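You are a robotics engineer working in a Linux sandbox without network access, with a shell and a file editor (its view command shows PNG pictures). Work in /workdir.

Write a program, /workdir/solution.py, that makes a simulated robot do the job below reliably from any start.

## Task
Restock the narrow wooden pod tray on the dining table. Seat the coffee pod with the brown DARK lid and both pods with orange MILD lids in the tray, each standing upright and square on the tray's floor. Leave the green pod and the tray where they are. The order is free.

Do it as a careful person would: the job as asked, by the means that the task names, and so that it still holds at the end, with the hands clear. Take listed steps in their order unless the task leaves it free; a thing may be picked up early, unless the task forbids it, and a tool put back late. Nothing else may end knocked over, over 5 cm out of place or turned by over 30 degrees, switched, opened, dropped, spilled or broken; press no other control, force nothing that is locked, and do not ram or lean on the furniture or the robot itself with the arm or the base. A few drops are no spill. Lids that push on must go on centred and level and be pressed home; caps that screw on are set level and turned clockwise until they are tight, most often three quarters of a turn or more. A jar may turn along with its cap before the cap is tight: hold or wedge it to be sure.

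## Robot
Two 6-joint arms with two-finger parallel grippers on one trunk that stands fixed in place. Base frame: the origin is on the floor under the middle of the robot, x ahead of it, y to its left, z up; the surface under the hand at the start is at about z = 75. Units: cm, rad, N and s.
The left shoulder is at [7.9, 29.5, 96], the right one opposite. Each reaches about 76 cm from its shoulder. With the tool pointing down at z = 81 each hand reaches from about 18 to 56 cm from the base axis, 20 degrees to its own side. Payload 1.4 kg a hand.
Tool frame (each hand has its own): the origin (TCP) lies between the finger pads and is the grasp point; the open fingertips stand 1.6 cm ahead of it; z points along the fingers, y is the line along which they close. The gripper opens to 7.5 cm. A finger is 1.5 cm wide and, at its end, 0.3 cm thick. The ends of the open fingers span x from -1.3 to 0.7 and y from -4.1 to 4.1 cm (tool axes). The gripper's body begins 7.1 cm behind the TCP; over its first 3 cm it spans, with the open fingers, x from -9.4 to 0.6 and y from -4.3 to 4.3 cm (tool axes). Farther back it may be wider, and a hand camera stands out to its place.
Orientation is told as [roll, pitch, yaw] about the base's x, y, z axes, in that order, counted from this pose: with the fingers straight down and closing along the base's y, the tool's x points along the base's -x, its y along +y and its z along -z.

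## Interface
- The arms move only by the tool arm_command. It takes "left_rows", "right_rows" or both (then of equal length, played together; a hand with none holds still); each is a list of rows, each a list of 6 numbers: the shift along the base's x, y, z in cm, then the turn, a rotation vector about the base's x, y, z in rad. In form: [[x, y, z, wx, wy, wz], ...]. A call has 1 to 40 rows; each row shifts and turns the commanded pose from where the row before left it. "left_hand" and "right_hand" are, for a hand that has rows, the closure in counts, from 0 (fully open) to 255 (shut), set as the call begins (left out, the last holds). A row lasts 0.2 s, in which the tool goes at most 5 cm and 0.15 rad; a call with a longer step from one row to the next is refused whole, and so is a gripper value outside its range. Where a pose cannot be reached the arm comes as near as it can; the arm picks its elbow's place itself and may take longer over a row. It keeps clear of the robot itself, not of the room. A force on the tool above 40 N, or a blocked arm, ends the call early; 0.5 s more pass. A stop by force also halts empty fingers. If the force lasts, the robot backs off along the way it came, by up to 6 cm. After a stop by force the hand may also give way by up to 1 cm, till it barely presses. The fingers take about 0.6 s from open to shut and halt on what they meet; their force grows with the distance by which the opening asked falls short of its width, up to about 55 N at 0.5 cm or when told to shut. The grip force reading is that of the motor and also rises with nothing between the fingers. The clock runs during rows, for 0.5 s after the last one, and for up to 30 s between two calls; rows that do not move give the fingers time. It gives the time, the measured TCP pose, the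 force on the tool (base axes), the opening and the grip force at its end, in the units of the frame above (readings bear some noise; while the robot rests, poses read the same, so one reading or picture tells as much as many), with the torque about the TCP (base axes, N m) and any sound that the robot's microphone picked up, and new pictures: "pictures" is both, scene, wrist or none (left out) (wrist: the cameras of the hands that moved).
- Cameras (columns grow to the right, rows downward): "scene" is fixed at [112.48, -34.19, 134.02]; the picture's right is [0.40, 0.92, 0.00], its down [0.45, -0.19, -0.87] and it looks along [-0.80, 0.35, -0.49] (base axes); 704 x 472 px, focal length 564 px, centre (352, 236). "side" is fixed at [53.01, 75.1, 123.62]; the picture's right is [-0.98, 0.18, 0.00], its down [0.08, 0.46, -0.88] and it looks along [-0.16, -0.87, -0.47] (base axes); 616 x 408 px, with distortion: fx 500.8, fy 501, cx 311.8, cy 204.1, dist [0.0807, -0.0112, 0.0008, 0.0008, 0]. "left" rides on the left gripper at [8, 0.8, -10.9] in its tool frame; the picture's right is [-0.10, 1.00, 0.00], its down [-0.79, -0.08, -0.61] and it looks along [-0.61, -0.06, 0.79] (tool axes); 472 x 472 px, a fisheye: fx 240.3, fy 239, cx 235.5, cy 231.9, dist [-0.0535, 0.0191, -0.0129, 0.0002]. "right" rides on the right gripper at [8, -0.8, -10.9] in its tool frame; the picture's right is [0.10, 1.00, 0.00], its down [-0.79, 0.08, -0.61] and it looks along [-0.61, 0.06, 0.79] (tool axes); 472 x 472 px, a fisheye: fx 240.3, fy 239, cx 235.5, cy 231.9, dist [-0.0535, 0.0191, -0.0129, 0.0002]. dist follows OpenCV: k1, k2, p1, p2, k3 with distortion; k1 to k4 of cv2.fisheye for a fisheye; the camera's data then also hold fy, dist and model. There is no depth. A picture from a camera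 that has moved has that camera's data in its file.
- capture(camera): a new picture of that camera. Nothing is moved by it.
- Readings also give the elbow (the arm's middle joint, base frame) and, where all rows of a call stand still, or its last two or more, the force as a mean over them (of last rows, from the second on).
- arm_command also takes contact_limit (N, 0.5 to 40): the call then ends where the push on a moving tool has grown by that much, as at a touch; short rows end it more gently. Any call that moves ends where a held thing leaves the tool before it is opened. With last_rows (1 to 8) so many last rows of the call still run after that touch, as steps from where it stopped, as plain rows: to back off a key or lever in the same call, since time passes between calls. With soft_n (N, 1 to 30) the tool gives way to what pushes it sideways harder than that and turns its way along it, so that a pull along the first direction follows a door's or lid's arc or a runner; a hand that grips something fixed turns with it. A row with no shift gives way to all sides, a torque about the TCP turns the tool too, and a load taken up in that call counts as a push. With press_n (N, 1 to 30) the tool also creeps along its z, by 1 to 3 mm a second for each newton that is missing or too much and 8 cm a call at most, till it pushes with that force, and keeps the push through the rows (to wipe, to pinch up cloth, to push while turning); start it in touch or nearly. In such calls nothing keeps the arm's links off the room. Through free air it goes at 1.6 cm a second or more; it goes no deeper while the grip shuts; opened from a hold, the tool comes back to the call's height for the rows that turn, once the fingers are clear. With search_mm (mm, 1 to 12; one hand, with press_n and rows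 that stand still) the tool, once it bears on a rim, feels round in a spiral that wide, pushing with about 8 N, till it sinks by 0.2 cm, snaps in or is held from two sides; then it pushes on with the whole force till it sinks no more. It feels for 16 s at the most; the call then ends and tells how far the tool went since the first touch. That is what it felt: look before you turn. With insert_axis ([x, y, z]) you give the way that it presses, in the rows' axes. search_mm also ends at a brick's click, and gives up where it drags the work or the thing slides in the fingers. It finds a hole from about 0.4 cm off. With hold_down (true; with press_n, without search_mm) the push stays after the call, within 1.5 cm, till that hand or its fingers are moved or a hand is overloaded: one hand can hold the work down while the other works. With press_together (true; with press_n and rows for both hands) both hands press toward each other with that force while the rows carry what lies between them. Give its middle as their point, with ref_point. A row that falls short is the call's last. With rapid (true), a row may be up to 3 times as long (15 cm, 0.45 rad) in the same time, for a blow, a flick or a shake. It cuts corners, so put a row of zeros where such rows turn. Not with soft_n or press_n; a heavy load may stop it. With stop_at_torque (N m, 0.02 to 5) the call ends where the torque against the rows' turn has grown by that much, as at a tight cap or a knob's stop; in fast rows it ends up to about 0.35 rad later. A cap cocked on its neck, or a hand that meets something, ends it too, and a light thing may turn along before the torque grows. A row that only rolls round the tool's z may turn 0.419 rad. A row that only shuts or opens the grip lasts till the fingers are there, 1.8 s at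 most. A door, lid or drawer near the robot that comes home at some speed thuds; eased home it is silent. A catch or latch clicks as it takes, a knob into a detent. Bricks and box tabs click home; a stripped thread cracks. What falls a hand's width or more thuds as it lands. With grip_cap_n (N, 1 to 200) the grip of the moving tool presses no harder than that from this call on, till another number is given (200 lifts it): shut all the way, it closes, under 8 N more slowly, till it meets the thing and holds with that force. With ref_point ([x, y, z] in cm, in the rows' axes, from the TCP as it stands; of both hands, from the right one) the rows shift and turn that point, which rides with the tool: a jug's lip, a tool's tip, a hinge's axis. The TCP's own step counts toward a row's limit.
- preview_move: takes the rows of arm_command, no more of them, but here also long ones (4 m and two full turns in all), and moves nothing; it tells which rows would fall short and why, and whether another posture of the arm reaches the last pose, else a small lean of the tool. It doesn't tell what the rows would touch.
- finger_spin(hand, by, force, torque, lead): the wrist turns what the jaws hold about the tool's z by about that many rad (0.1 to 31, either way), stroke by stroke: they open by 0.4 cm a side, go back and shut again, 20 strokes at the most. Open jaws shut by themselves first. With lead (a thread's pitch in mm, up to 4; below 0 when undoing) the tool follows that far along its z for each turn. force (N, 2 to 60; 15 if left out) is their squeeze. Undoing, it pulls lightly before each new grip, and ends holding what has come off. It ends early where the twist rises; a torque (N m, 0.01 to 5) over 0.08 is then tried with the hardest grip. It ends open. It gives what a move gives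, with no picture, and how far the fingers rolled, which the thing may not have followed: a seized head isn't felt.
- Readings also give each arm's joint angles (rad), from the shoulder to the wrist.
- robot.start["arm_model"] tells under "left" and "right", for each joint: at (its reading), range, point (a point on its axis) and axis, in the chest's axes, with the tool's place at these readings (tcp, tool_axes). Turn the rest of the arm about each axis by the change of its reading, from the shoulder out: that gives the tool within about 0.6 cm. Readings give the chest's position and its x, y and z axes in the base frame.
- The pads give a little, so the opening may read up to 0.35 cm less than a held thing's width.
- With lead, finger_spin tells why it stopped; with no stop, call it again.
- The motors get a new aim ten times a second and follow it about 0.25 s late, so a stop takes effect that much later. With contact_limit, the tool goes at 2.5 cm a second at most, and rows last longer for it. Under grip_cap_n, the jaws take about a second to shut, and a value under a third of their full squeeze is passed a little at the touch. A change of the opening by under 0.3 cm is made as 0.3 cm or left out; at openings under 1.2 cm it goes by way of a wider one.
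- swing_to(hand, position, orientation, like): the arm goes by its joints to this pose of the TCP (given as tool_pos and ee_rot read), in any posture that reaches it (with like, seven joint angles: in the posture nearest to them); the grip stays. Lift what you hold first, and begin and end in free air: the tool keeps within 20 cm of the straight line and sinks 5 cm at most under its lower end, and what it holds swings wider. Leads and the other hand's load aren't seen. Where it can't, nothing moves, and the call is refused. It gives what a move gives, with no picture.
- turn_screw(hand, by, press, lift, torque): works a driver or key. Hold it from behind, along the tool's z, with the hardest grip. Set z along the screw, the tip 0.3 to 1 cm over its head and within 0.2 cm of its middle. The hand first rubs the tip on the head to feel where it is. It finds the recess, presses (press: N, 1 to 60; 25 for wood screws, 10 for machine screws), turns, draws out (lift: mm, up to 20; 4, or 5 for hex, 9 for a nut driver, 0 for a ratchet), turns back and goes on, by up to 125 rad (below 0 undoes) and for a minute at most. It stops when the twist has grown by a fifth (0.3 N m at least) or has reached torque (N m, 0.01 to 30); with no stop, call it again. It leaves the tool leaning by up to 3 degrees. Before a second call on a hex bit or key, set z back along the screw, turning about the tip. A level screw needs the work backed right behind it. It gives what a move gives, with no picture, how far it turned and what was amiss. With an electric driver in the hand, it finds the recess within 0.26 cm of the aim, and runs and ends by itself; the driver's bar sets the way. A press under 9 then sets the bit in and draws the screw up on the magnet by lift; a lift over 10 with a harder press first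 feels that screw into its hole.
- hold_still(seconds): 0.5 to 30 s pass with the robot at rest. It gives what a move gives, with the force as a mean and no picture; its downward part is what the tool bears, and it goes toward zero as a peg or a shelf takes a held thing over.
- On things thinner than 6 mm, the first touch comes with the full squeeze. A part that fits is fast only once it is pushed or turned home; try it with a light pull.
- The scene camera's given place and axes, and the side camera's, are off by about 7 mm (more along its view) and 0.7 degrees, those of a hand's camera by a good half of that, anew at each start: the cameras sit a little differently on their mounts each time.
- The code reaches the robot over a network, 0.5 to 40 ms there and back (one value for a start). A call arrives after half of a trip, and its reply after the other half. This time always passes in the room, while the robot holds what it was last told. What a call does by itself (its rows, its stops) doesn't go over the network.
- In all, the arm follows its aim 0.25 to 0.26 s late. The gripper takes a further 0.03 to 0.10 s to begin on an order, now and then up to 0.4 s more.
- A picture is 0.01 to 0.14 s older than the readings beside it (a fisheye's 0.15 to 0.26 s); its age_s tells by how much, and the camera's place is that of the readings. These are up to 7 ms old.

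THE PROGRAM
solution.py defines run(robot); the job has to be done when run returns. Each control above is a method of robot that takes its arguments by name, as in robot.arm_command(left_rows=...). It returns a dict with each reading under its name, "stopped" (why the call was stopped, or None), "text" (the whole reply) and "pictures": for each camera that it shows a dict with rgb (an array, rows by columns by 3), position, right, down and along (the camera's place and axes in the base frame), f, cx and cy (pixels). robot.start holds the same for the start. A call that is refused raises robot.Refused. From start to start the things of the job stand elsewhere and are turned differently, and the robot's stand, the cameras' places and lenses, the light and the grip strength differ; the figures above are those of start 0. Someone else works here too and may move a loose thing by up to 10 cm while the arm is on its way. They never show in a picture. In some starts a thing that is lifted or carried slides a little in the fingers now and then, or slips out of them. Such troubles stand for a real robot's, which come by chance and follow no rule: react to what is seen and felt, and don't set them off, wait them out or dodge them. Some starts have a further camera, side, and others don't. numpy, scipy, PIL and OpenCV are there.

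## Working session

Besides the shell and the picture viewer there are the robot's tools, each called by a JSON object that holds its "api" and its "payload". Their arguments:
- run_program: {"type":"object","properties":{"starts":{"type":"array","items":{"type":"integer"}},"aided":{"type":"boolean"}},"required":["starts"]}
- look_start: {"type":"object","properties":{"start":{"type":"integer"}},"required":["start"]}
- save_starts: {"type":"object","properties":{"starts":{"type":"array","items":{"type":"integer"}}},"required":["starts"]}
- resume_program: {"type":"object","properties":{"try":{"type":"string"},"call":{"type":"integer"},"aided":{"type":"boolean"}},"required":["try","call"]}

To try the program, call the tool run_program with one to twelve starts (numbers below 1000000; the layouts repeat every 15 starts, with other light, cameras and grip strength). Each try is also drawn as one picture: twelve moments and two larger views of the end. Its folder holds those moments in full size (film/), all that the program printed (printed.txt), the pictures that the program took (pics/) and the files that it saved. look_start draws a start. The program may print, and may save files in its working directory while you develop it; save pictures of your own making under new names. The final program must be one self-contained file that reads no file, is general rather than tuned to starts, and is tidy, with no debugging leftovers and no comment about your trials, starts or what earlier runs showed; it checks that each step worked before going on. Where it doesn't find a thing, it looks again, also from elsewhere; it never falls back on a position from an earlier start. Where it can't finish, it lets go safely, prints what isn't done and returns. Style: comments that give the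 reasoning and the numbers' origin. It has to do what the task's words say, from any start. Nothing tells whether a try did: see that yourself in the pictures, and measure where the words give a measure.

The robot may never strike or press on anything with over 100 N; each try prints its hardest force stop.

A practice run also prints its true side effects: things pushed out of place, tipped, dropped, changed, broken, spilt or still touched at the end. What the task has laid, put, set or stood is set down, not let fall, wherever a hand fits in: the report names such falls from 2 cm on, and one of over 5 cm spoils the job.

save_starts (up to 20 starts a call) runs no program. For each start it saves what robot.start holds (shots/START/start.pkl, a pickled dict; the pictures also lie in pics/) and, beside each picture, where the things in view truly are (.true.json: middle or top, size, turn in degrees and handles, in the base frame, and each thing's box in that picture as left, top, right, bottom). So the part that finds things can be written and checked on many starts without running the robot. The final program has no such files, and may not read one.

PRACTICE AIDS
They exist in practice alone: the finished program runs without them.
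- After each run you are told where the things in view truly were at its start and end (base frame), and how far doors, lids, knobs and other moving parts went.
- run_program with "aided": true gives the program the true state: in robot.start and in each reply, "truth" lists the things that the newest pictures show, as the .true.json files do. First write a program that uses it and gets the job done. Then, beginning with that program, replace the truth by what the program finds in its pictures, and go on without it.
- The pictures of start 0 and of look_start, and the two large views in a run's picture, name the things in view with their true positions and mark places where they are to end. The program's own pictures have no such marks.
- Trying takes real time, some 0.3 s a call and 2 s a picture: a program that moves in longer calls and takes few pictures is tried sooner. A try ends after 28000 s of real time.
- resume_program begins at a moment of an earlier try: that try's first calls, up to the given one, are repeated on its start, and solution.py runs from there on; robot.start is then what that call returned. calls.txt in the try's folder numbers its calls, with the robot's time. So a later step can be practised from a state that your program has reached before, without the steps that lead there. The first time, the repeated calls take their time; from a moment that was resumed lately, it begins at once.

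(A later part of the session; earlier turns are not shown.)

View /workdir/dev/m0.png

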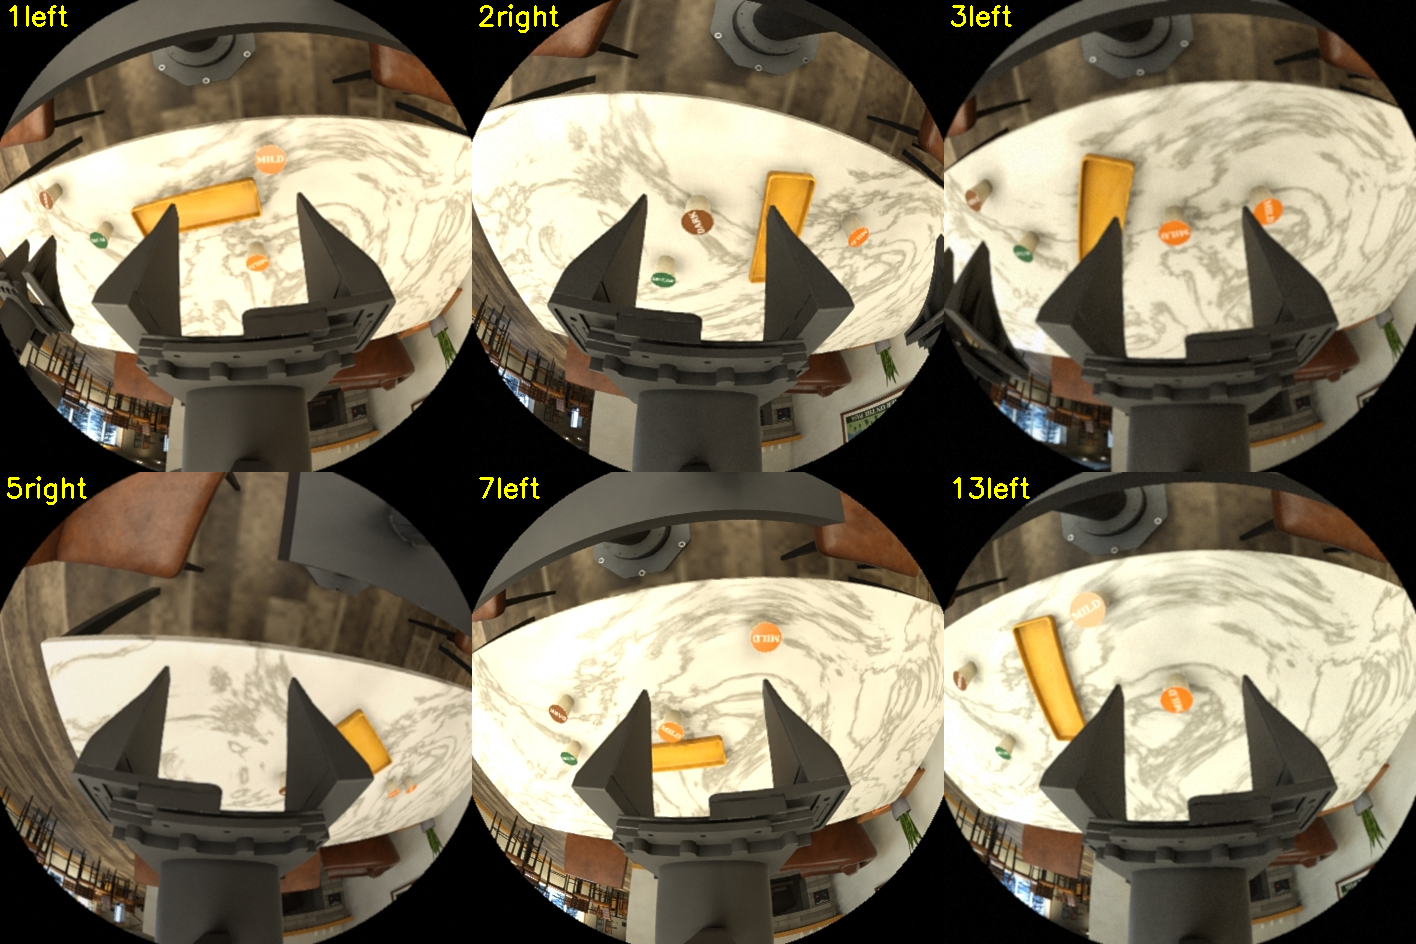

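View /workdir/dev/m1.png

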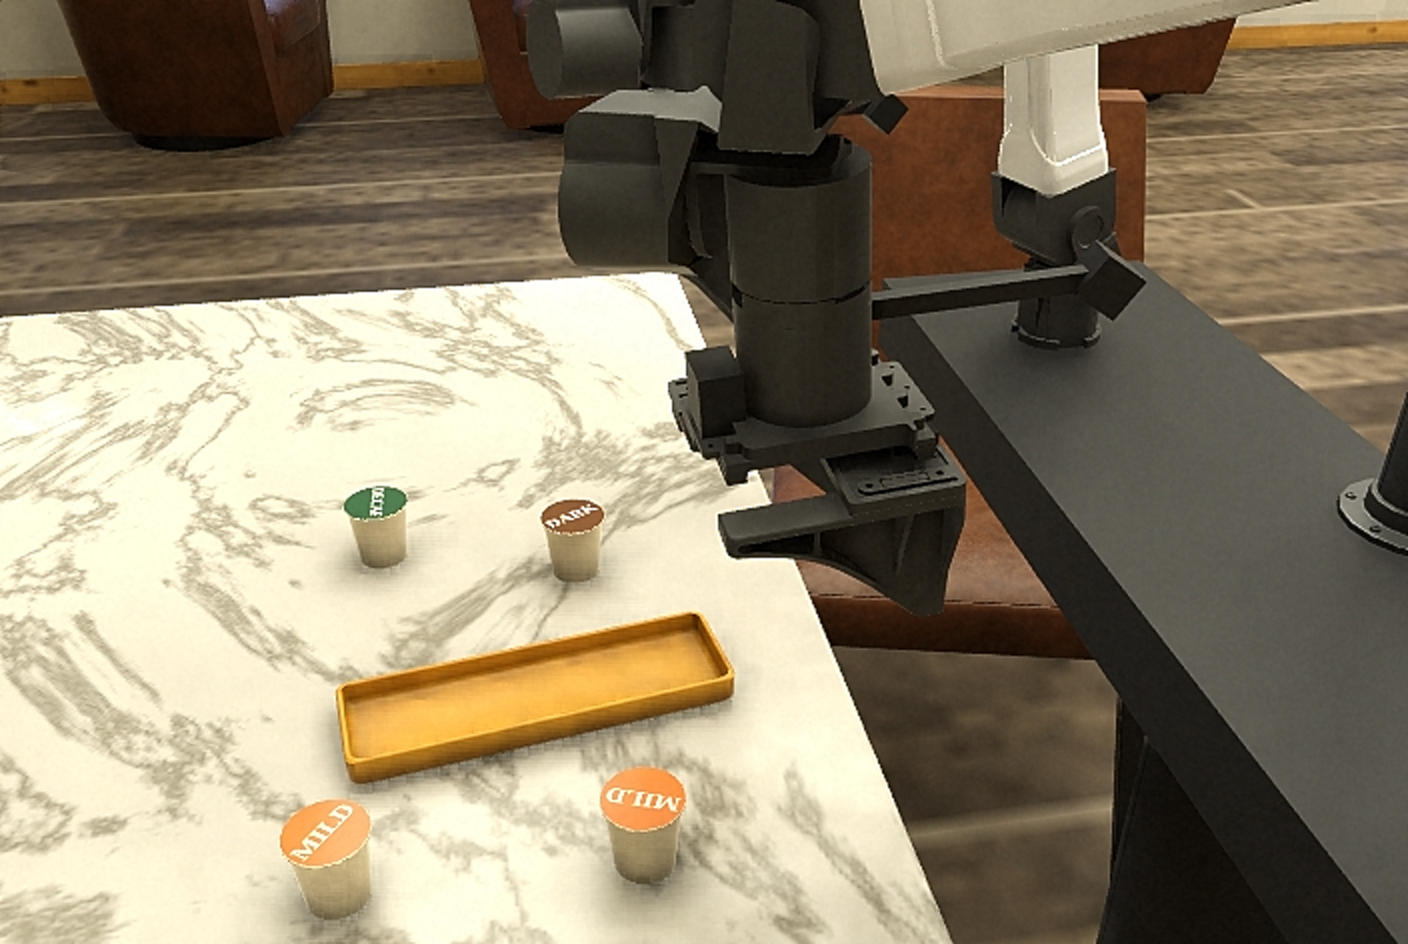

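```bash
cd /workdir; cat > dev/kin.py <<'E'
import pickle, json, glob, numpy as np
from scipy.spatial.transform import Rotation as Rot
np.set_printoptions(precision=3,suppress=True,linewidth=160)
def fk(m,q,chest=np.array([0,0,96.])):
    R=np.eye(3);t=np.zeros(3);pts=[];axs=[]
    for i in range(7):
        a=np.array(m['axis'][i]);p=np.array(m['point'][i])
        pts.append(R@p+t+chest);axs.append(R@a)
        if np.linalg.norm(a)<.5: continue
        Ri=Rot.from_rotvec(a/np.linalg.norm(a)*(q[i]-m['at'][i])).as_matrix()
        t=R@(p-Ri@p)+t;R=R@Ri
    return R@np.array(m['tcp'])+t+chest,R@np.array(m['tool_axes']).T,np.array(pts),np.array(axs)
if __name__=='__main__':
    for s in (0,1,5):
        d=pickle.load(open(f'shots/{s}/start.pkl','rb'))
        for h in('left','right'):
            p,R,pts,axs=fk(d['arm_model'][h],[0,0,0,np.pi/2,np.pi/2,np.pi/2,0])
            print(s,h,p,R.T.ravel());print(np.c_[pts,axs] if s==0 else pts.ravel())
E
python3 dev/kin.py
```

```text
0 left [ 28.097  30.004 104.369] [-1. -0.  0. -0.  1.  0. -0.  0. -1.]
[[  6.     30.     91.91    0.      0.     -1.   ]
 [  7.997  29.992  96.      0.      1.      0.   ]
 [  7.997  29.992  96.      0.      0.      0.   ]
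 [  8.004  29.994 122.399   0.      1.     -0.   ]
 [ 32.505  29.993 128.396   0.      1.      0.   ]
 [ 36.448  30.    121.002   1.     -0.     -0.   ]
 [ 32.499  30.003 117.465   0.     -0.      1.   ]]
0 right [ 28.1   -30.001 104.373] [-1. -0. -0. -0.  1.  0.  0.  0. -1.]
[[  6.    -30.     91.91    0.      0.      1.   ]
 [  8.    -30.     96.      0.      1.      0.   ]
 [  8.    -30.     96.      0.      0.      0.   ]
 [  7.997 -29.995 122.397   0.      1.     -0.   ]
 [ 32.5   -29.999 128.396   0.      1.     -0.   ]
 [ 36.451 -30.004 121.004  -1.      0.     -0.   ]
 [ 32.505 -30.    117.476   0.      0.     -1.   ]]
1 left [ 28.103  30.    104.372] [-1.  0.  0.  0.  1. -0. -0. -0. -1.]
[  6.     30.     91.91    8.     29.994  96.      8.     29.994  96.      7.998  29.999 122.403  32.502  30.    128.401  36.452  30.004 121.002  32.506
  29.998 117.471]
1 right [ 28.093 -29.999 104.373] [-1.  0.  0.  0.  1.  0. -0.  0. -1.]
[  6.    -30.     91.91    7.998 -29.996  96.      7.998 -29.996  96.      7.993 -29.999 122.401  32.498 -30.    128.402  36.448 -30.003 120.998  32.494
 -30.    117.471]
5 left [ 28.106  29.994 104.375] [-1.  0. -0.  0.  1. -0.  0. -0. -1.]
[  6.     30.     91.91    8.003  29.999  96.      8.003  29.999  96.      8.002  30.    122.397  32.499  30.    128.401  36.451  30.005 121.006  32.501
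  29.995 117.471]
5 right [ 28.099 -30.001 104.369] [-1. -0. -0.  0.  1. -0.  0. -0. -1.]
[  6.    -30.     91.91    7.998 -30.002  96.      7.998 -30.002  96.      7.998 -30.004 122.401  32.498 -29.99  128.405  36.445 -29.998 121.     32.496
 -30.003 117.474]
```

```bash
cd /workdir; cat > solution.py <<'E'
import numpy as np, pickle
from scipy.spatial.transform import Rotation as Rot
np.set_printoptions(precision=3,suppress=True,linewidth=160)
R0=np.diag([-1.,1,-1])
LOG=[]
def pose(r,h):
    return np.array(r[h+'_tool_pos']),Rot.from_euler('xyz',r[h+'_ee_rot']).as_matrix()@R0
def ori(yaw,tilt):
    return Rot.from_euler('ZY',[yaw,-tilt],degrees=True).as_matrix()@R0
class Arm:
    def __init__(s,robot,h):
        s.r=robot;s.h=h;s.p,s.R=pose(robot.start,h);s.last=robot.start
    def go(s,p,R=None,step=3.,hold=0,tag='',**kw):
        p=np.array(p,float);R=s.R if R is None else R
        w=Rot.from_matrix(R@s.R.T).as_rotvec();d=p-s.p
        n=max(1,int(np.ceil(max(np.linalg.norm(d)/step,np.linalg.norm(w)/.12))))
        rows=[[float(v) for v in np.r_[d,w]/n]]*n+[[0.]*6]*hold
        r=s.r.arm_command(**{s.h+'_rows':rows},**kw)
        s.p,s.R=p,R;s.last=r
        q,Q=pose(r,s.h)
        print(tag,'t',r['clock'],'cmd',p,'err',q-p,np.degrees(Rot.from_matrix(Q@R.T).as_rotvec()),'F',r[s.h+'_force'],'w',r[s.h+'_gripper_width'],r[s.h+'_gripper_force'],r['stopped'])
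        if 'truth' in r and r.get('pictures'): print('   ',[(t['name'][:4],t['centre'],t['tilt']) for t in r['truth'] if 'centre' in t])
        LOG.append((tag,s.h,p,R,r))
        return r
def run(robot):
    print(robot.start['truth'])
    a=Arm(robot,'left')
    LOG.append(('start','left',a.p,a.R,robot.start))
    for (x,y,yaw,tilt,slot,pyaw) in [(41.5,21.5,-13,10,(44.9-6.3,2.5+3.07),-26),(62.9,27.3,-3,35,(44.9+6.3,2.5-3.07),-26)]:
        R=ori(yaw,tilt)
        g=np.array([x,y,78.6])
        a.go(g+[0,0,14],R,pictures='both',tag='high')
        a.go(g+[0,0,6],pictures='wrist',tag='hover')
        r=a.go(g+[0,0,6],hold=5,pictures='wrist',tag='hover2')
        q,Q=pose(r,'left');e=q-a.p
        r=a.go(g+[0,0,3]-e,step=1.5,pictures='wrist',tag='near')
        r=a.go(g-e,step=1.,pictures='both',tag='at')
        r=a.go(a.p,hold=6,left_hand=255,grip_cap_n=10,pictures='both',tag='grip')
        print(r['text'])
        r=a.go(a.p+[0,0,7],step=1.5,pictures='both',tag='lift')
        R=ori(pyaw,tilt);g=np.array([*slot,79.1])
        r=a.go(g+[0,0,6],R,pictures='both',tag='over')
        q,Q=pose(r,'left');e=q-a.p
        r=a.go(g+[0,0,2.5]-e,step=1.5,pictures='both',tag='low')
        for k in range(5):
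            r=a.go(a.p-[0,0,.7],step=.4,hold=2,pictures='wrist',tag='down')
        r=a.go(a.p,hold=4,left_hand=60,pictures='both',tag='open')
        r=a.go(a.p+[0,0,10],step=1.5,pictures='both',tag='up')
        r=a.go(a.p,left_hand=0,hold=3,tag='open')
    print(robot.preview_move(left_rows=[[30,0,0,0,0,0]]))
    pickle.dump(LOG,open('log.pkl','wb'))
E
```

```text
(no output)
```

{"api": "run_program", "payload": {"starts": [0], "aided": true}}

```text
start 0: the program ran to its end; ended at 56 s after 35 calls; force stops 0; side effects: none; picture: runs/002_start0/film.png
truly, at the start (base frame, cm): dark coffee pod middle [39.2, -18.3, 77.3], turned -20.0 degrees; pod tray top [44.9, 2.5, 75.5], turned -26.0 degrees; mild coffee pod middle [41.5, 21.5, 77.3], turned -37.0 degrees; mild coffee pod middle [62.9, 27.3, 77.3], turned 20.0 degrees; pod tray middle [44.9, 2.5, 76.0], turned -26.0 degrees
truly, at the end (base frame, cm): dark coffee pod middle [39.2, -18.3, 77.3], turned -20.0 degrees; pod tray top [44.9, 2.5, 75.5], turned -26.0 degrees; mild coffee pod middle [39.1, 5.2, 77.8], turned -50.0 degrees; mild coffee pod middle [51.7, -0.9, 77.8], turned -3.0 degrees; pod tray middle [44.9, 2.5, 76.0], turned -26.0 degrees; decaf coffee pod middle [60.0, -11.8, 77.3], turned 90.0 degrees
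.1, 5.2, 77.8], 0), ('mild', [51.4, -0.7, 78.8], 0), ('pod ', [44.9, 2.5, 76.0], 0), ('deca', [60.0, -11.8, 77.3], 0)]
down t 49.4 cmd [51.29 -0.65 78.53] err [ 0.14 -0.19  0.75] [-0.439 -0.368 -0.063] F [-0.2, -0.6, 1.7] w 4.38 10.6 None
    [('dark', [39.2, -18.3, 77.3], 0), ('mild', [39.1, 5.2, 77.8], 0), ('mild', [51.5, -0.8, 78.1], 0), ('pod ', [44.9, 2.5, 76.0], 0), ('deca', [60.0, -11.8, 77.3], 0)]
down t 50.7 cmd [51.29 -0.65 77.83] err [ 0.32 -0.27  1.13] [-0.772 -0.844 -0.016] F [0.9, 0.5, 2.3] w 4.38 11.0 None
    [('dark', [39.2, -18.3, 77.3], 0), ('mild', [39.1, 5.2, 77.8], 0), ('mild', [51.7, -0.9, 77.8], 0), ('pod ', [44.9, 2.5, 76.0], 0), ('deca', [60.0, -11.8, 77.3], 0)]
open t 52.5 cmd [51.29 -0.65 77.83] err [ 0.18 -0.25  0.76] [-0.472 -0.543 -0.03 ] F [-0.2, -0.7, 1.7] w 5.7 0.2 None
    [('dark', [39.2, -18.3, 77.3], 0), ('mild', [39.1, 5.2, 77.8], 0), ('mild', [51.7, -0.9, 77.8], 0), ('pod ', [44.9, 2.5, 76.0], 0), ('deca', [60.0, -11.8, 77.3], 0)]
up t 54.4 cmd [51.29 -0.65 87.83] err [-0.33  0.06 -1.04] [ 0.535  0.878 -0.119] F [1.1, -0.5, -2.9] w 5.7 0.1 None
    [('dark', [39.2, -18.3, 77.3], 0), ('mild', [39.1, 5.2, 77.8], 0), ('mild', [51.7, -0.9, 77.8], 0), ('pod ', [44.9, 2.5, 76.0], 0), ('deca', [60.0, -11.8, 77.3], 0)]
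open t 55.9 cmd [51.29 -0.65 87.83] err [-0.32  0.07 -1.05] [ 0.535  0.878 -0.119] F [0.7, -0.2, -1.7] w 7.49 0.2 None
{'stopped': None, 'text': 'left hand would fall short: row 1 (row 1: the arm is stretched; short by 21.6 cm and 0.0 rad; no clear posture reaches the last pose from here)', 'left hand would fall short': 'row 1 (row 1: the arm is stretched; short by 21.6 cm and 0.0 rad; no clear posture reaches the last pose from here)', 'truth': [{'name': 'dark coffee pod', 'centre': [39.2, -18.3, 77.3], 'size': [4.6, 4.6, 4.6], 'yaw': -20.0, 'tilt': 0, 'foot_top_z': [75.0, 79.6]}, {'name': 'pod tray', 'top': [44.9, 2.5, 75.5], 'size': [22.6, 6.1], 'yaw': -26.0}, {'name': 'mild coffee pod', 'centre': [39.1, 5.2, 77.8], 'size': [4.6, 4.6, 4.6], 'yaw': -50.0, 'tilt': 0, 'foot_top_z': [75.5, 80.1]}, {'name': 'mild coffee pod', 'centre': [51.7, -0.9, 77.8], 'size': [4.6, 4.6, 4.6], 'yaw': -3.0, 'tilt': 0, 'foot_top_z': [75.5, 80.1]}, {'name': 'pod tray', 'centre': [44.9, 2.5, 76.0], 'size': [24.0, 7.5, 2.0], 'yaw': -26.0, 'tilt': 0, 'foot_top_z': [75.0, 77.0]}, {'name': 'decaf coffee pod', 'centre': [60.0, -11.8, 77.3], 'size': [4.6, 4.6, 4.6], 'yaw': 90.0, 'tilt': 0, 'foot_top_z': [75.0, 79.6]}], 'pictures': {}}
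```

```bash
cd /workdir; ls runs/002_start0 runs/002_start0/pics | head -30; grep -v '^    ' runs/002_start0/printed.txt | cut -c1-200 | grep -v '^left_\|^right_\|^chest\|^clock'; head -5 runs/002_start0/calls.txt | cut -c1-250; sed -n 13,32p runs/002_start0/printed.txt | cut -c1-220
```

```text
runs/002_start0:
calls.txt
film
film.png
log.pkl
pics
printed.txt
solution.py

runs/002_start0/pics:
000_left.json
000_left.png
000_right.json
000_right.png
000_scene.json
000_scene.png
000_side.json
000_side.png
001_left.json
001_left.png
001_scene.json
001_scene.png
002_left.json
002_left.png
003_left.json
003_left.png
004_left.json
004_left.png
005_left.json
005_left.png
[{'name': 'dark coffee pod', 'centre': [39.2, -18.3, 77.3], 'size': [4.6, 4.6, 4.6], 'yaw': -20.0, 'tilt': 0, 'foot_top_z': [75.0, 79.6]}, {'name': 'pod tray', 'top': [44.9, 2.5, 75.5], 'size': [22.6,
high t 1.2 cmd [41.5 21.5 92.6] err [-0.35  0.13  0.11] [ 0.156  0.172 -0.101] F [-4.9, 0.7, -1.2] w 7.49 0.1 None
hover t 2.3 cmd [41.5 21.5 84.6] err [ 0.27 -0.06  0.54] [-0.039 -0.665 -0.1  ] F [2.3, -1.2, 2.8] w 7.49 0.0 None
hover2 t 4.0 cmd [41.5 21.5 84.6] err [ 0.25 -0.09  0.53] [-0.039 -0.665 -0.1  ] F [0.4, -0.7, 1.1] w 7.49 0.0 None
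near t 5.2 cmd [41.25 21.59 81.07] err [ 0.2  -0.08  0.54] [-0.039 -0.665 -0.1  ] F [0.9, 0.2, 2.8] w 7.49 0.1 None
at t 6.3 cmd [41.25 21.59 78.07] err [ 0.24 -0.16  0.52] [-0.039 -0.665 -0.157] F [0.4, -0.8, 1.4] w 7.49 0.0 None
grip t 10.3 cmd [41.25 21.59 78.07] err [ 0.1  -0.18  0.4 ] [-0.11  -0.473 -0.178] F [-1.8, -0.2, 1.2] w 4.38 10.0 None
left joints allow a turn about the tool's z of: [2.094, -2.094]
lift t 11.8 cmd [41.25 21.59 85.07] err [-0.27  0.02 -0.63] [ 0.175  0.755 -0.121] F [0.5, -0.5, -1.9] w 4.38 10.4 None
over t 13.6 cmd [38.6   5.57 85.1 ] err [-0.12  0.33  0.2 ] [-0.239 -0.104 -0.329] F [-5.1, 3.8, -0.4] w 4.42 11.1 None
low t 14.7 cmd [38.72  5.24 81.4 ] err [0.21 0.03 0.48] [-0.391 -0.157 -0.349] F [1.0, 0.5, 2.2] w 4.38 10.2 None
down t 16.0 cmd [38.72  5.24 80.7 ] err [ 0.25 -0.13  0.52] [-0.442 -0.26  -0.35 ] F [0.9, -0.3, 1.7] w 4.38 10.0 None
down t 17.4 cmd [38.72  5.24 80.  ] err [ 0.16 -0.07  0.52] [-0.391 -0.157 -0.235] F [-0.1, -0.2, 2.5] w 4.38 10.5 None
down t 18.7 cmd [38.72  5.24 79.3 ] err [ 0.2  -0.19  0.53] [-0.517 -0.159 -0.255] F [0.6, 0.3, 0.6] w 4.38 10.8 None
down t 20.0 cmd [38.72  5.24 78.6 ] err [ 0.16 -0.17  0.53] [-0.391 -0.157 -0.235] F [0.2, 0.7, 2.9] w 4.38 10.2 None
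down t 21.4 cmd [38.72  5.24 77.9 ] err [ 0.16 -0.17  1.19] [-0.391 -0.157 -0.235] F [0.3, 0.2, 5.7] w 4.38 10.4 None
open t 23.1 cmd [38.72  5.24 77.9 ] err [ 0.19 -0.17  0.83] [-0.592 -0.569 -0.236] F [-0.6, 0.6, 2.2] w 5.7 0.0 None
up t 25.0 cmd [38.72  5.24 87.9 ] err [-0.13  0.1  -0.74] [ 0.443  0.902 -0.299] F [1.0, 0.2, -2.3] w 5.7 0.1 None
open t 26.6 cmd [38.72  5.24 87.9 ] err [-0.13  0.07 -0.7 ] [ 0.44   0.903 -0.012] F [1.9, 0.0, -1.9] w 7.49 0.1 None
high t 29.5 cmd [62.9 27.3 92.6] err [-0.09 -0.07  0.33] [ 0.072 -0.413 -0.028] F [-14.6, 0.4, -3.4] w 7.49 0.1 None
hover t 30.6 cmd [62.9 27.3 84.6] err [0.15 0.04 0.9 ] [ 0.051 -0.814  0.087] F [2.4, 0.0, 2.7] w 7.49 0.1 None
hover2 t 32.4 cmd [62.9 27.3 84.6] err [0.15 0.07 0.85] [ 0.051 -0.814  0.087] F [0.1, -0.6, 1.8] w 7.49 0.0 None
near t 33.5 cmd [62.75 27.23 80.75] err [0.28 0.13 0.87] [ 0.057 -0.699  0.087] F [2.4, -0.3, 2.8] w 7.49 0.2 None
at t 34.7 cmd [62.75 27.23 77.75] err [0.25 0.04 0.87] [ 0.056 -0.699 -0.028] F [-0.4, 0.2, 1.8] w 7.49 0.0 None
grip t 38.6 cmd [62.75 27.23 77.75] err [0.15 0.04 0.59] [-0.129 -0.69   0.069] F [-0.2, -0.5, 2.0] w 4.38 10.6 None
left joints allow a turn about the tool's z of: [2.094, -2.094]
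lift t 40.1 cmd [62.75 27.23 84.75] err [-0.43  0.09 -1.35] [-0.027  1.313  0.013] F [-2.0, 0.8, -2.9] w 4.38 10.8 None
over t 42.9 cmd [51.2  -0.57 85.1 ] err [-0.09  0.08  0.27] [-0.473 -0.543 -0.145] F [-9.1, 6.9, -0.8] w 4.38 11.2 None
low t 44.0 cmd [51.29 -0.65 81.33] err [ 0.02 -0.22  0.67] [-0.423 -0.44  -0.145] F [1.4, 0.5, 3.0] w 4.38 10.8 None
down t 45.4 cmd [51.29 -0.65 80.63] err [ 0.04 -0.2   0.68] [-0.355 -0.409  0.003] F [-0.1, 0.5, 1.1] w 4.38 10.7 None
down t 46.7 cmd [51.29 -0.65 79.93] err [ 0.11 -0.14  0.78] [-0.439 -0.368 -0.006] F [-0.4, 0.5, 2.4] w 4.38 10.6 None
down t 48.0 cmd [51.29 -0.65 79.23] err [ 0.07 -0.08  0.76] [-0.389 -0.266  0.052] F [0.9, -0.5, 1.7] w 4.38 11.1 None
down t 49.4 cmd [51.29 -0.65 78.53] err [ 0.14 -0.19  0.75] [-0.439 -0.368 -0.063] F [-0.2, -0.6, 1.7] w 4.38 10.6 None
down t 50.7 cmd [51.29 -0.65 77.83] err [ 0.32 -0.27  1.13] [-0.772 -0.844 -0.016] F [0.9, 0.5, 2.3] w 4.38 11.0 None
open t 52.5 cmd [51.29 -0.65 77.83] err [ 0.18 -0.25  0.76] [-0.472 -0.543 -0.03 ] F [-0.2, -0.7, 1.7] w 5.7 0.2 None
up t 54.4 cmd [51.29 -0.65 87.83] err [-0.33  0.06 -1.04] [ 0.535  0.878 -0.119] F [1.1, -0.5, -2.9] w 5.7 0.1 None
open t 55.9 cmd [51.29 -0.65 87.83] err [-0.32  0.07 -1.05] [ 0.535  0.878 -0.119] F [0.7, -0.2, -1.7] w 7.49 0.2 None
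{'stopped': None, 'text': 'left hand would fall short: row 1 (row 1: the arm is stretched; short by 21.6 cm and 0.0 rad; no clear posture reaches the last pose from here)', 'left hand would fall short
1 1.2 s arm_command
2 2.3 s arm_command
3 4.0 s arm_command
4 5.2 s arm_command
5 6.3 s arm_command
    [('dark', [39.2, -18.3, 77.3], 0), ('mild', [41.5, 21.5, 77.3], 0), ('mild', [62.9, 27.3, 77.3], 0), ('pod ', [44.9, 2.5, 76.0], 0), ('deca', [60.0, -11.8, 77.3], 0)]
clock: 10.3
left_tool_pos: [41.35, 21.41, 78.47]
left_ee_rot: [0.0, -0.183, -0.23]
left_force: [-1.8, -0.2, 1.2]
left_mean force: [-0.74, 0.16, 1.73]
left_torque: [-0.02, 0.01, 0.03]
left_gripper_width: 4.38
left_gripper_force: 10.0
left_joint angles: [0.239, 0.571, 0.0, 1.894, 0.494, 1.573, 0.007]
left_elbow: [21.8, 26.2, 118.21]
right_tool_pos: [28.75, -42.59, 99.34]
right_ee_rot: [-0.014, 0.0, -0.002]
right_force: [0.0, -0.4, 0.1]
right_mean force: [-0.19, 0.25, -0.05]
right_torque: [-0.02, 0.01, -0.01]
right_gripper_width: 7.49
right_gripper_force: 0.0
right_joint angles: [-0.428, 0.098, 0.0, 1.669, 1.368, 1.585, -0.426]
right_elbow: [10.2, -31.9, 122.29]
```

View /workdir/runs/002_start0/film.png

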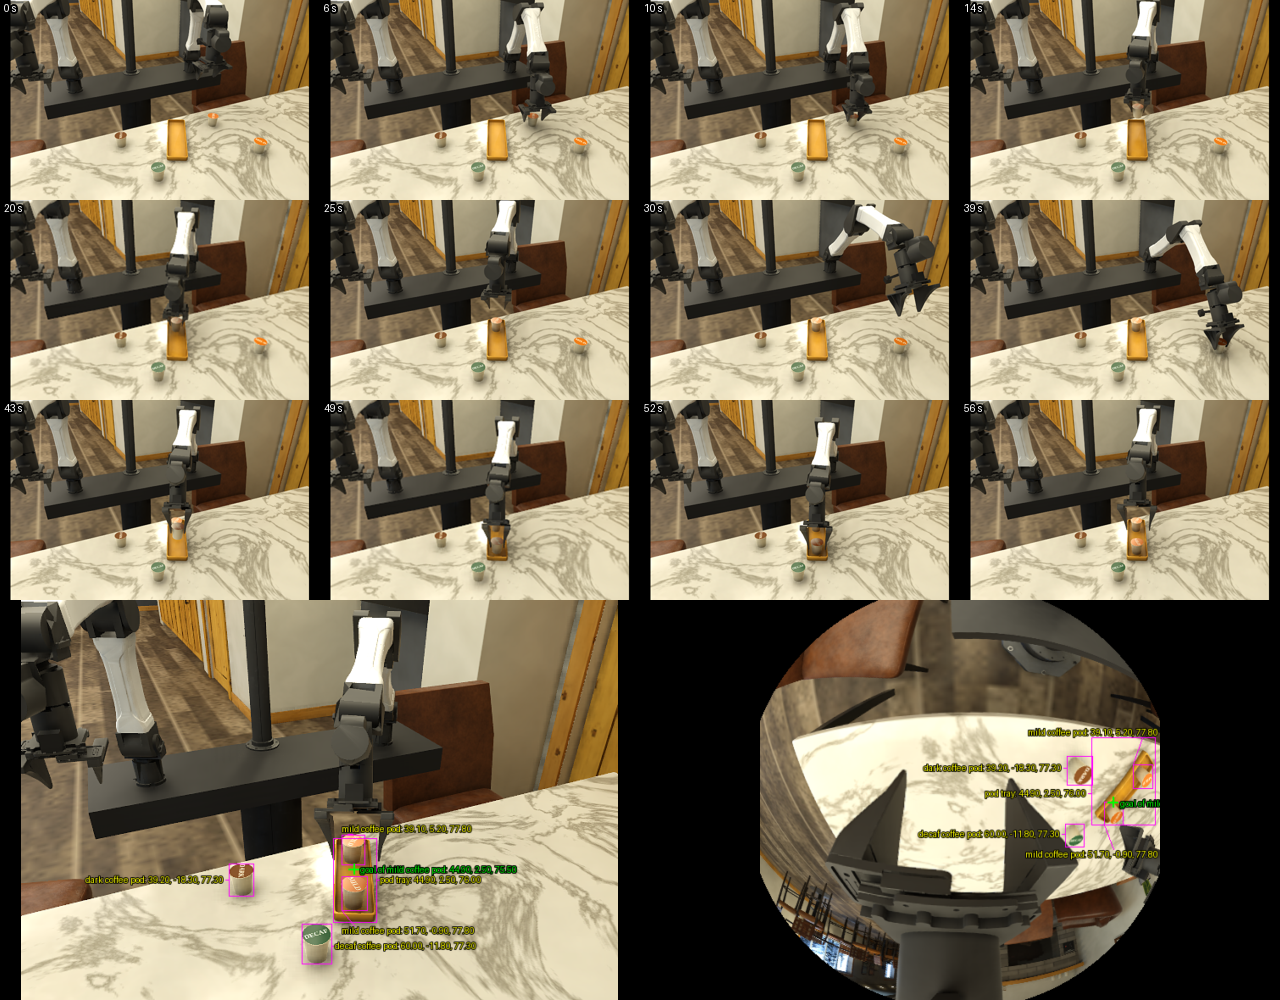

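```bash
cd /workdir; cat > dev/m3.py <<'E'
import pickle, numpy as np, cv2
L=pickle.load(open('runs/002_start0/log.pkl','rb'))
ims=[]
for i in [2,5,6,8,9,14,19,22,23,25,26,31]:
    tag,h,p,R,r=L[i]
    im=r['pictures']['left']['rgb'][30:380,60:420,::-1].copy()
    cv2.putText(im,f'{i}{tag}',(5,25),0,0.9,(0,0,255),2)
    ims.append(im)
cv2.imwrite('dev/m0.png',np.vstack([np.hstack(ims[i:i+4]) for i in range(0,12,4)]))
E
python3 dev/m3.py
```

```text
(no output)
```

View /workdir/dev/m0.png

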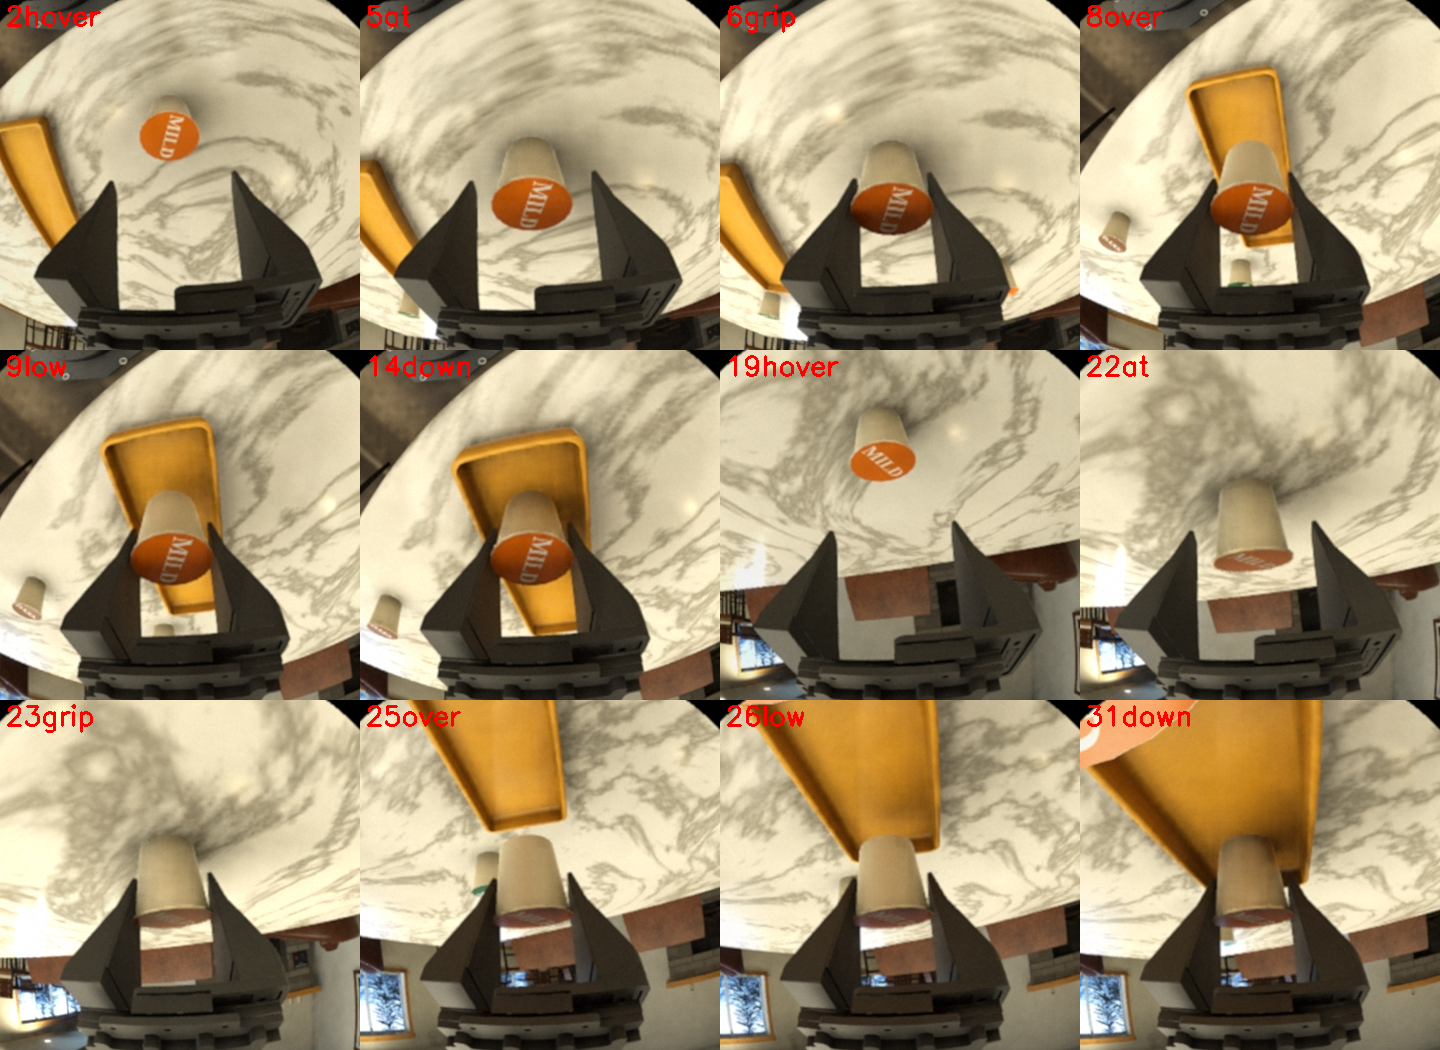

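```bash
cd /workdir; cat > dev/geo.py <<'E'
import pickle, numpy as np, cv2, json
from scipy.spatial.transform import Rotation as Rot
from scipy.optimize import least_squares
np.set_printoptions(precision=3,suppress=True,linewidth=160)
R0=np.diag([-1.,1,-1])
def pose(r,h):
    return np.array(r[h+'_tool_pos']),Rot.from_euler('xyz',r[h+'_ee_rot']).as_matrix()@R0
def axes(c): return np.array([c['right'],c['down'],c['along']],float).T
def projc(c,Q):
    fy=c.get('fy',c['f'])
    if c.get('model')=='fisheye':
        r=np.hypot(Q[...,0],Q[...,1])+1e-9;t=np.arctan2(r,Q[...,2]);k=c['dist']
        s=t*(1+k[0]*t**2+k[1]*t**4+k[2]*t**6+k[3]*t**8)/r
        return np.stack([c['cx']+c['f']*s*Q[...,0],c['cy']+fy*s*Q[...,1]],-1)
    x,y=Q[...,0]/Q[...,2],Q[...,1]/Q[...,2]
    if c.get('dist') is not None:
        k1,k2,p1,p2,k3=c['dist'];r2=x*x+y*y;g=1+k1*r2+k2*r2**2+k3*r2**3
        x,y=x*g+2*p1*x*y+p2*(r2+2*x*x),y*g+p1*(r2+2*y*y)+2*p2*x*y
    return np.stack([c['cx']+c['f']*x,c['cy']+fy*y],-1)
def proj(c,P): return projc(c,(np.asarray(P,float)-c['position'])@axes(c))
if __name__=='__main__':
    L=pickle.load(open('runs/002_start0/log.pkl','rb'))
    r=L[5][4];c=r['pictures']['left'];p,R=pose(r,'left')
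    print('mount',R.T@(c['position']-p),(R.T@axes(c)).T)
    T=lambda P:proj(c,np.asarray(P)@R.T+p)
    print('tips',T([[.7,-3.75,1.6],[.7,3.75,1.6],[-.3,-3.75,1.6],[-.3,3.75,1.6],[.7,-4.1,1.6],[.7,4.1,1.6]]))
    obs=np.array([[95,307],[381,310],[121,307],[349,311]])
    f=lambda v:(T([[v[0],-v[1]-3.745,v[2]],[v[0],v[1]+3.745,v[2]],[v[0],-v[1]-2.19,v[2]],[v[0],v[1]+2.19,v[2]]])-obs+v[3:]).ravel()
    s=least_squares(lambda v:np.r_[f(v),v[3:]*.3],[0,2,-4,0,0]);print('corner',s.x,s.fun)
    # beam corners in the scene views of starts 0, 8 and 13 (from the 3/4 scale montage)
    cs=[pickle.load(open(f'shots/{s}/start.pkl','rb'))['pictures']['scene'] for s in (0,8,13,1)]
    for name,px in [('top front right',[(82,250),((1136-1056)/.75,(783-708)/.75),((596-528)/.75,(491-354)/.75),((603-528)/.75,142/.75)]),('bottom front right',[(88,281),((1144-1056)/.75,(803-708)/.75),((602-528)/.75,(509-354)/.75),((610-528)/.75,162/.75)])]:
        s=least_squares(lambda P:np.ravel([proj(c,P)-q for c,q in zip(cs,px)]),[14,-40,88]);print(name,s.x,s.fun)
    ims=[]
    for i in (1,9,22):
        r=L[i][4];c=r['pictures']['scene'];p,R=pose(r,'left');u=proj(c,p-5*R[:,2]-2*R[:,0]).astype(int)
        ims.append(cv2.resize(cv2.getRectSubPix(c['rgb'],(150,150),(float(u[0]),float(u[1]))),None,fx=3,fy=3,interpolation=cv2.INTER_CUBIC))
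    for s,cn,h in((0,'side','left'),(12,'scene','left'),(4,'scene','left')):
        r=pickle.load(open(f'shots/{s}/start.pkl','rb'));c=r['pictures'][cn];p,R=pose(r,h);u=proj(c,p-6*R[:,2])
        n=200 if s==0 else 150
        im=cv2.resize(cv2.getRectSubPix(c['rgb'],(n,n),(float(u[0]),float(u[1]))),(450,450),interpolation=cv2.INTER_CUBIC)
        im=(255*(im/255.)**.6).astype(np.uint8)
        for x in range(-10,11,2):
            for z in range(-12,3,2):
                q=(proj(c,p+R@[x,0,z])-u)*450/n+225
                cv2.circle(im,tuple(q.astype(int).tolist()),2 if (x or z) else 4,(255,0,0) if x==0 or z==0 else (0,255,0),-1)
        ims.append(im)
    cv2.imwrite('dev/m0.png',np.vstack([np.hstack(ims[:3]),np.hstack(ims[3:])])[:,:,::-1])
E
python3 dev/geo.py
```

```text
mount [  8.097   0.646 -10.853] [[-0.097  0.995 -0.   ]
 [-0.787 -0.077 -0.612]
 [-0.609 -0.059  0.791]]
tips [[176.888 208.536]
 [297.797 198.581]
 [180.404 221.434]
 [297.1   212.139]
 [171.678 209.095]
 [303.255 198.267]]
corner [ 0.447  2.215 -6.64  -5.601 -9.085] [ -0.975   7.231  -0.107 -11.675   2.181  10.573  -0.595  -5.311  -1.68   -2.725]
top front right [ 15.646 -43.718  84.538] [ -0.154  -3.839   5.798  11.742  -4.196 -10.426  -1.741   2.617]
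bottom front right [ 15.415 -44.121  78.262] [-0.463 -4.861  2.833 12.505 -1.601 -9.723 -1.538  2.116]
```

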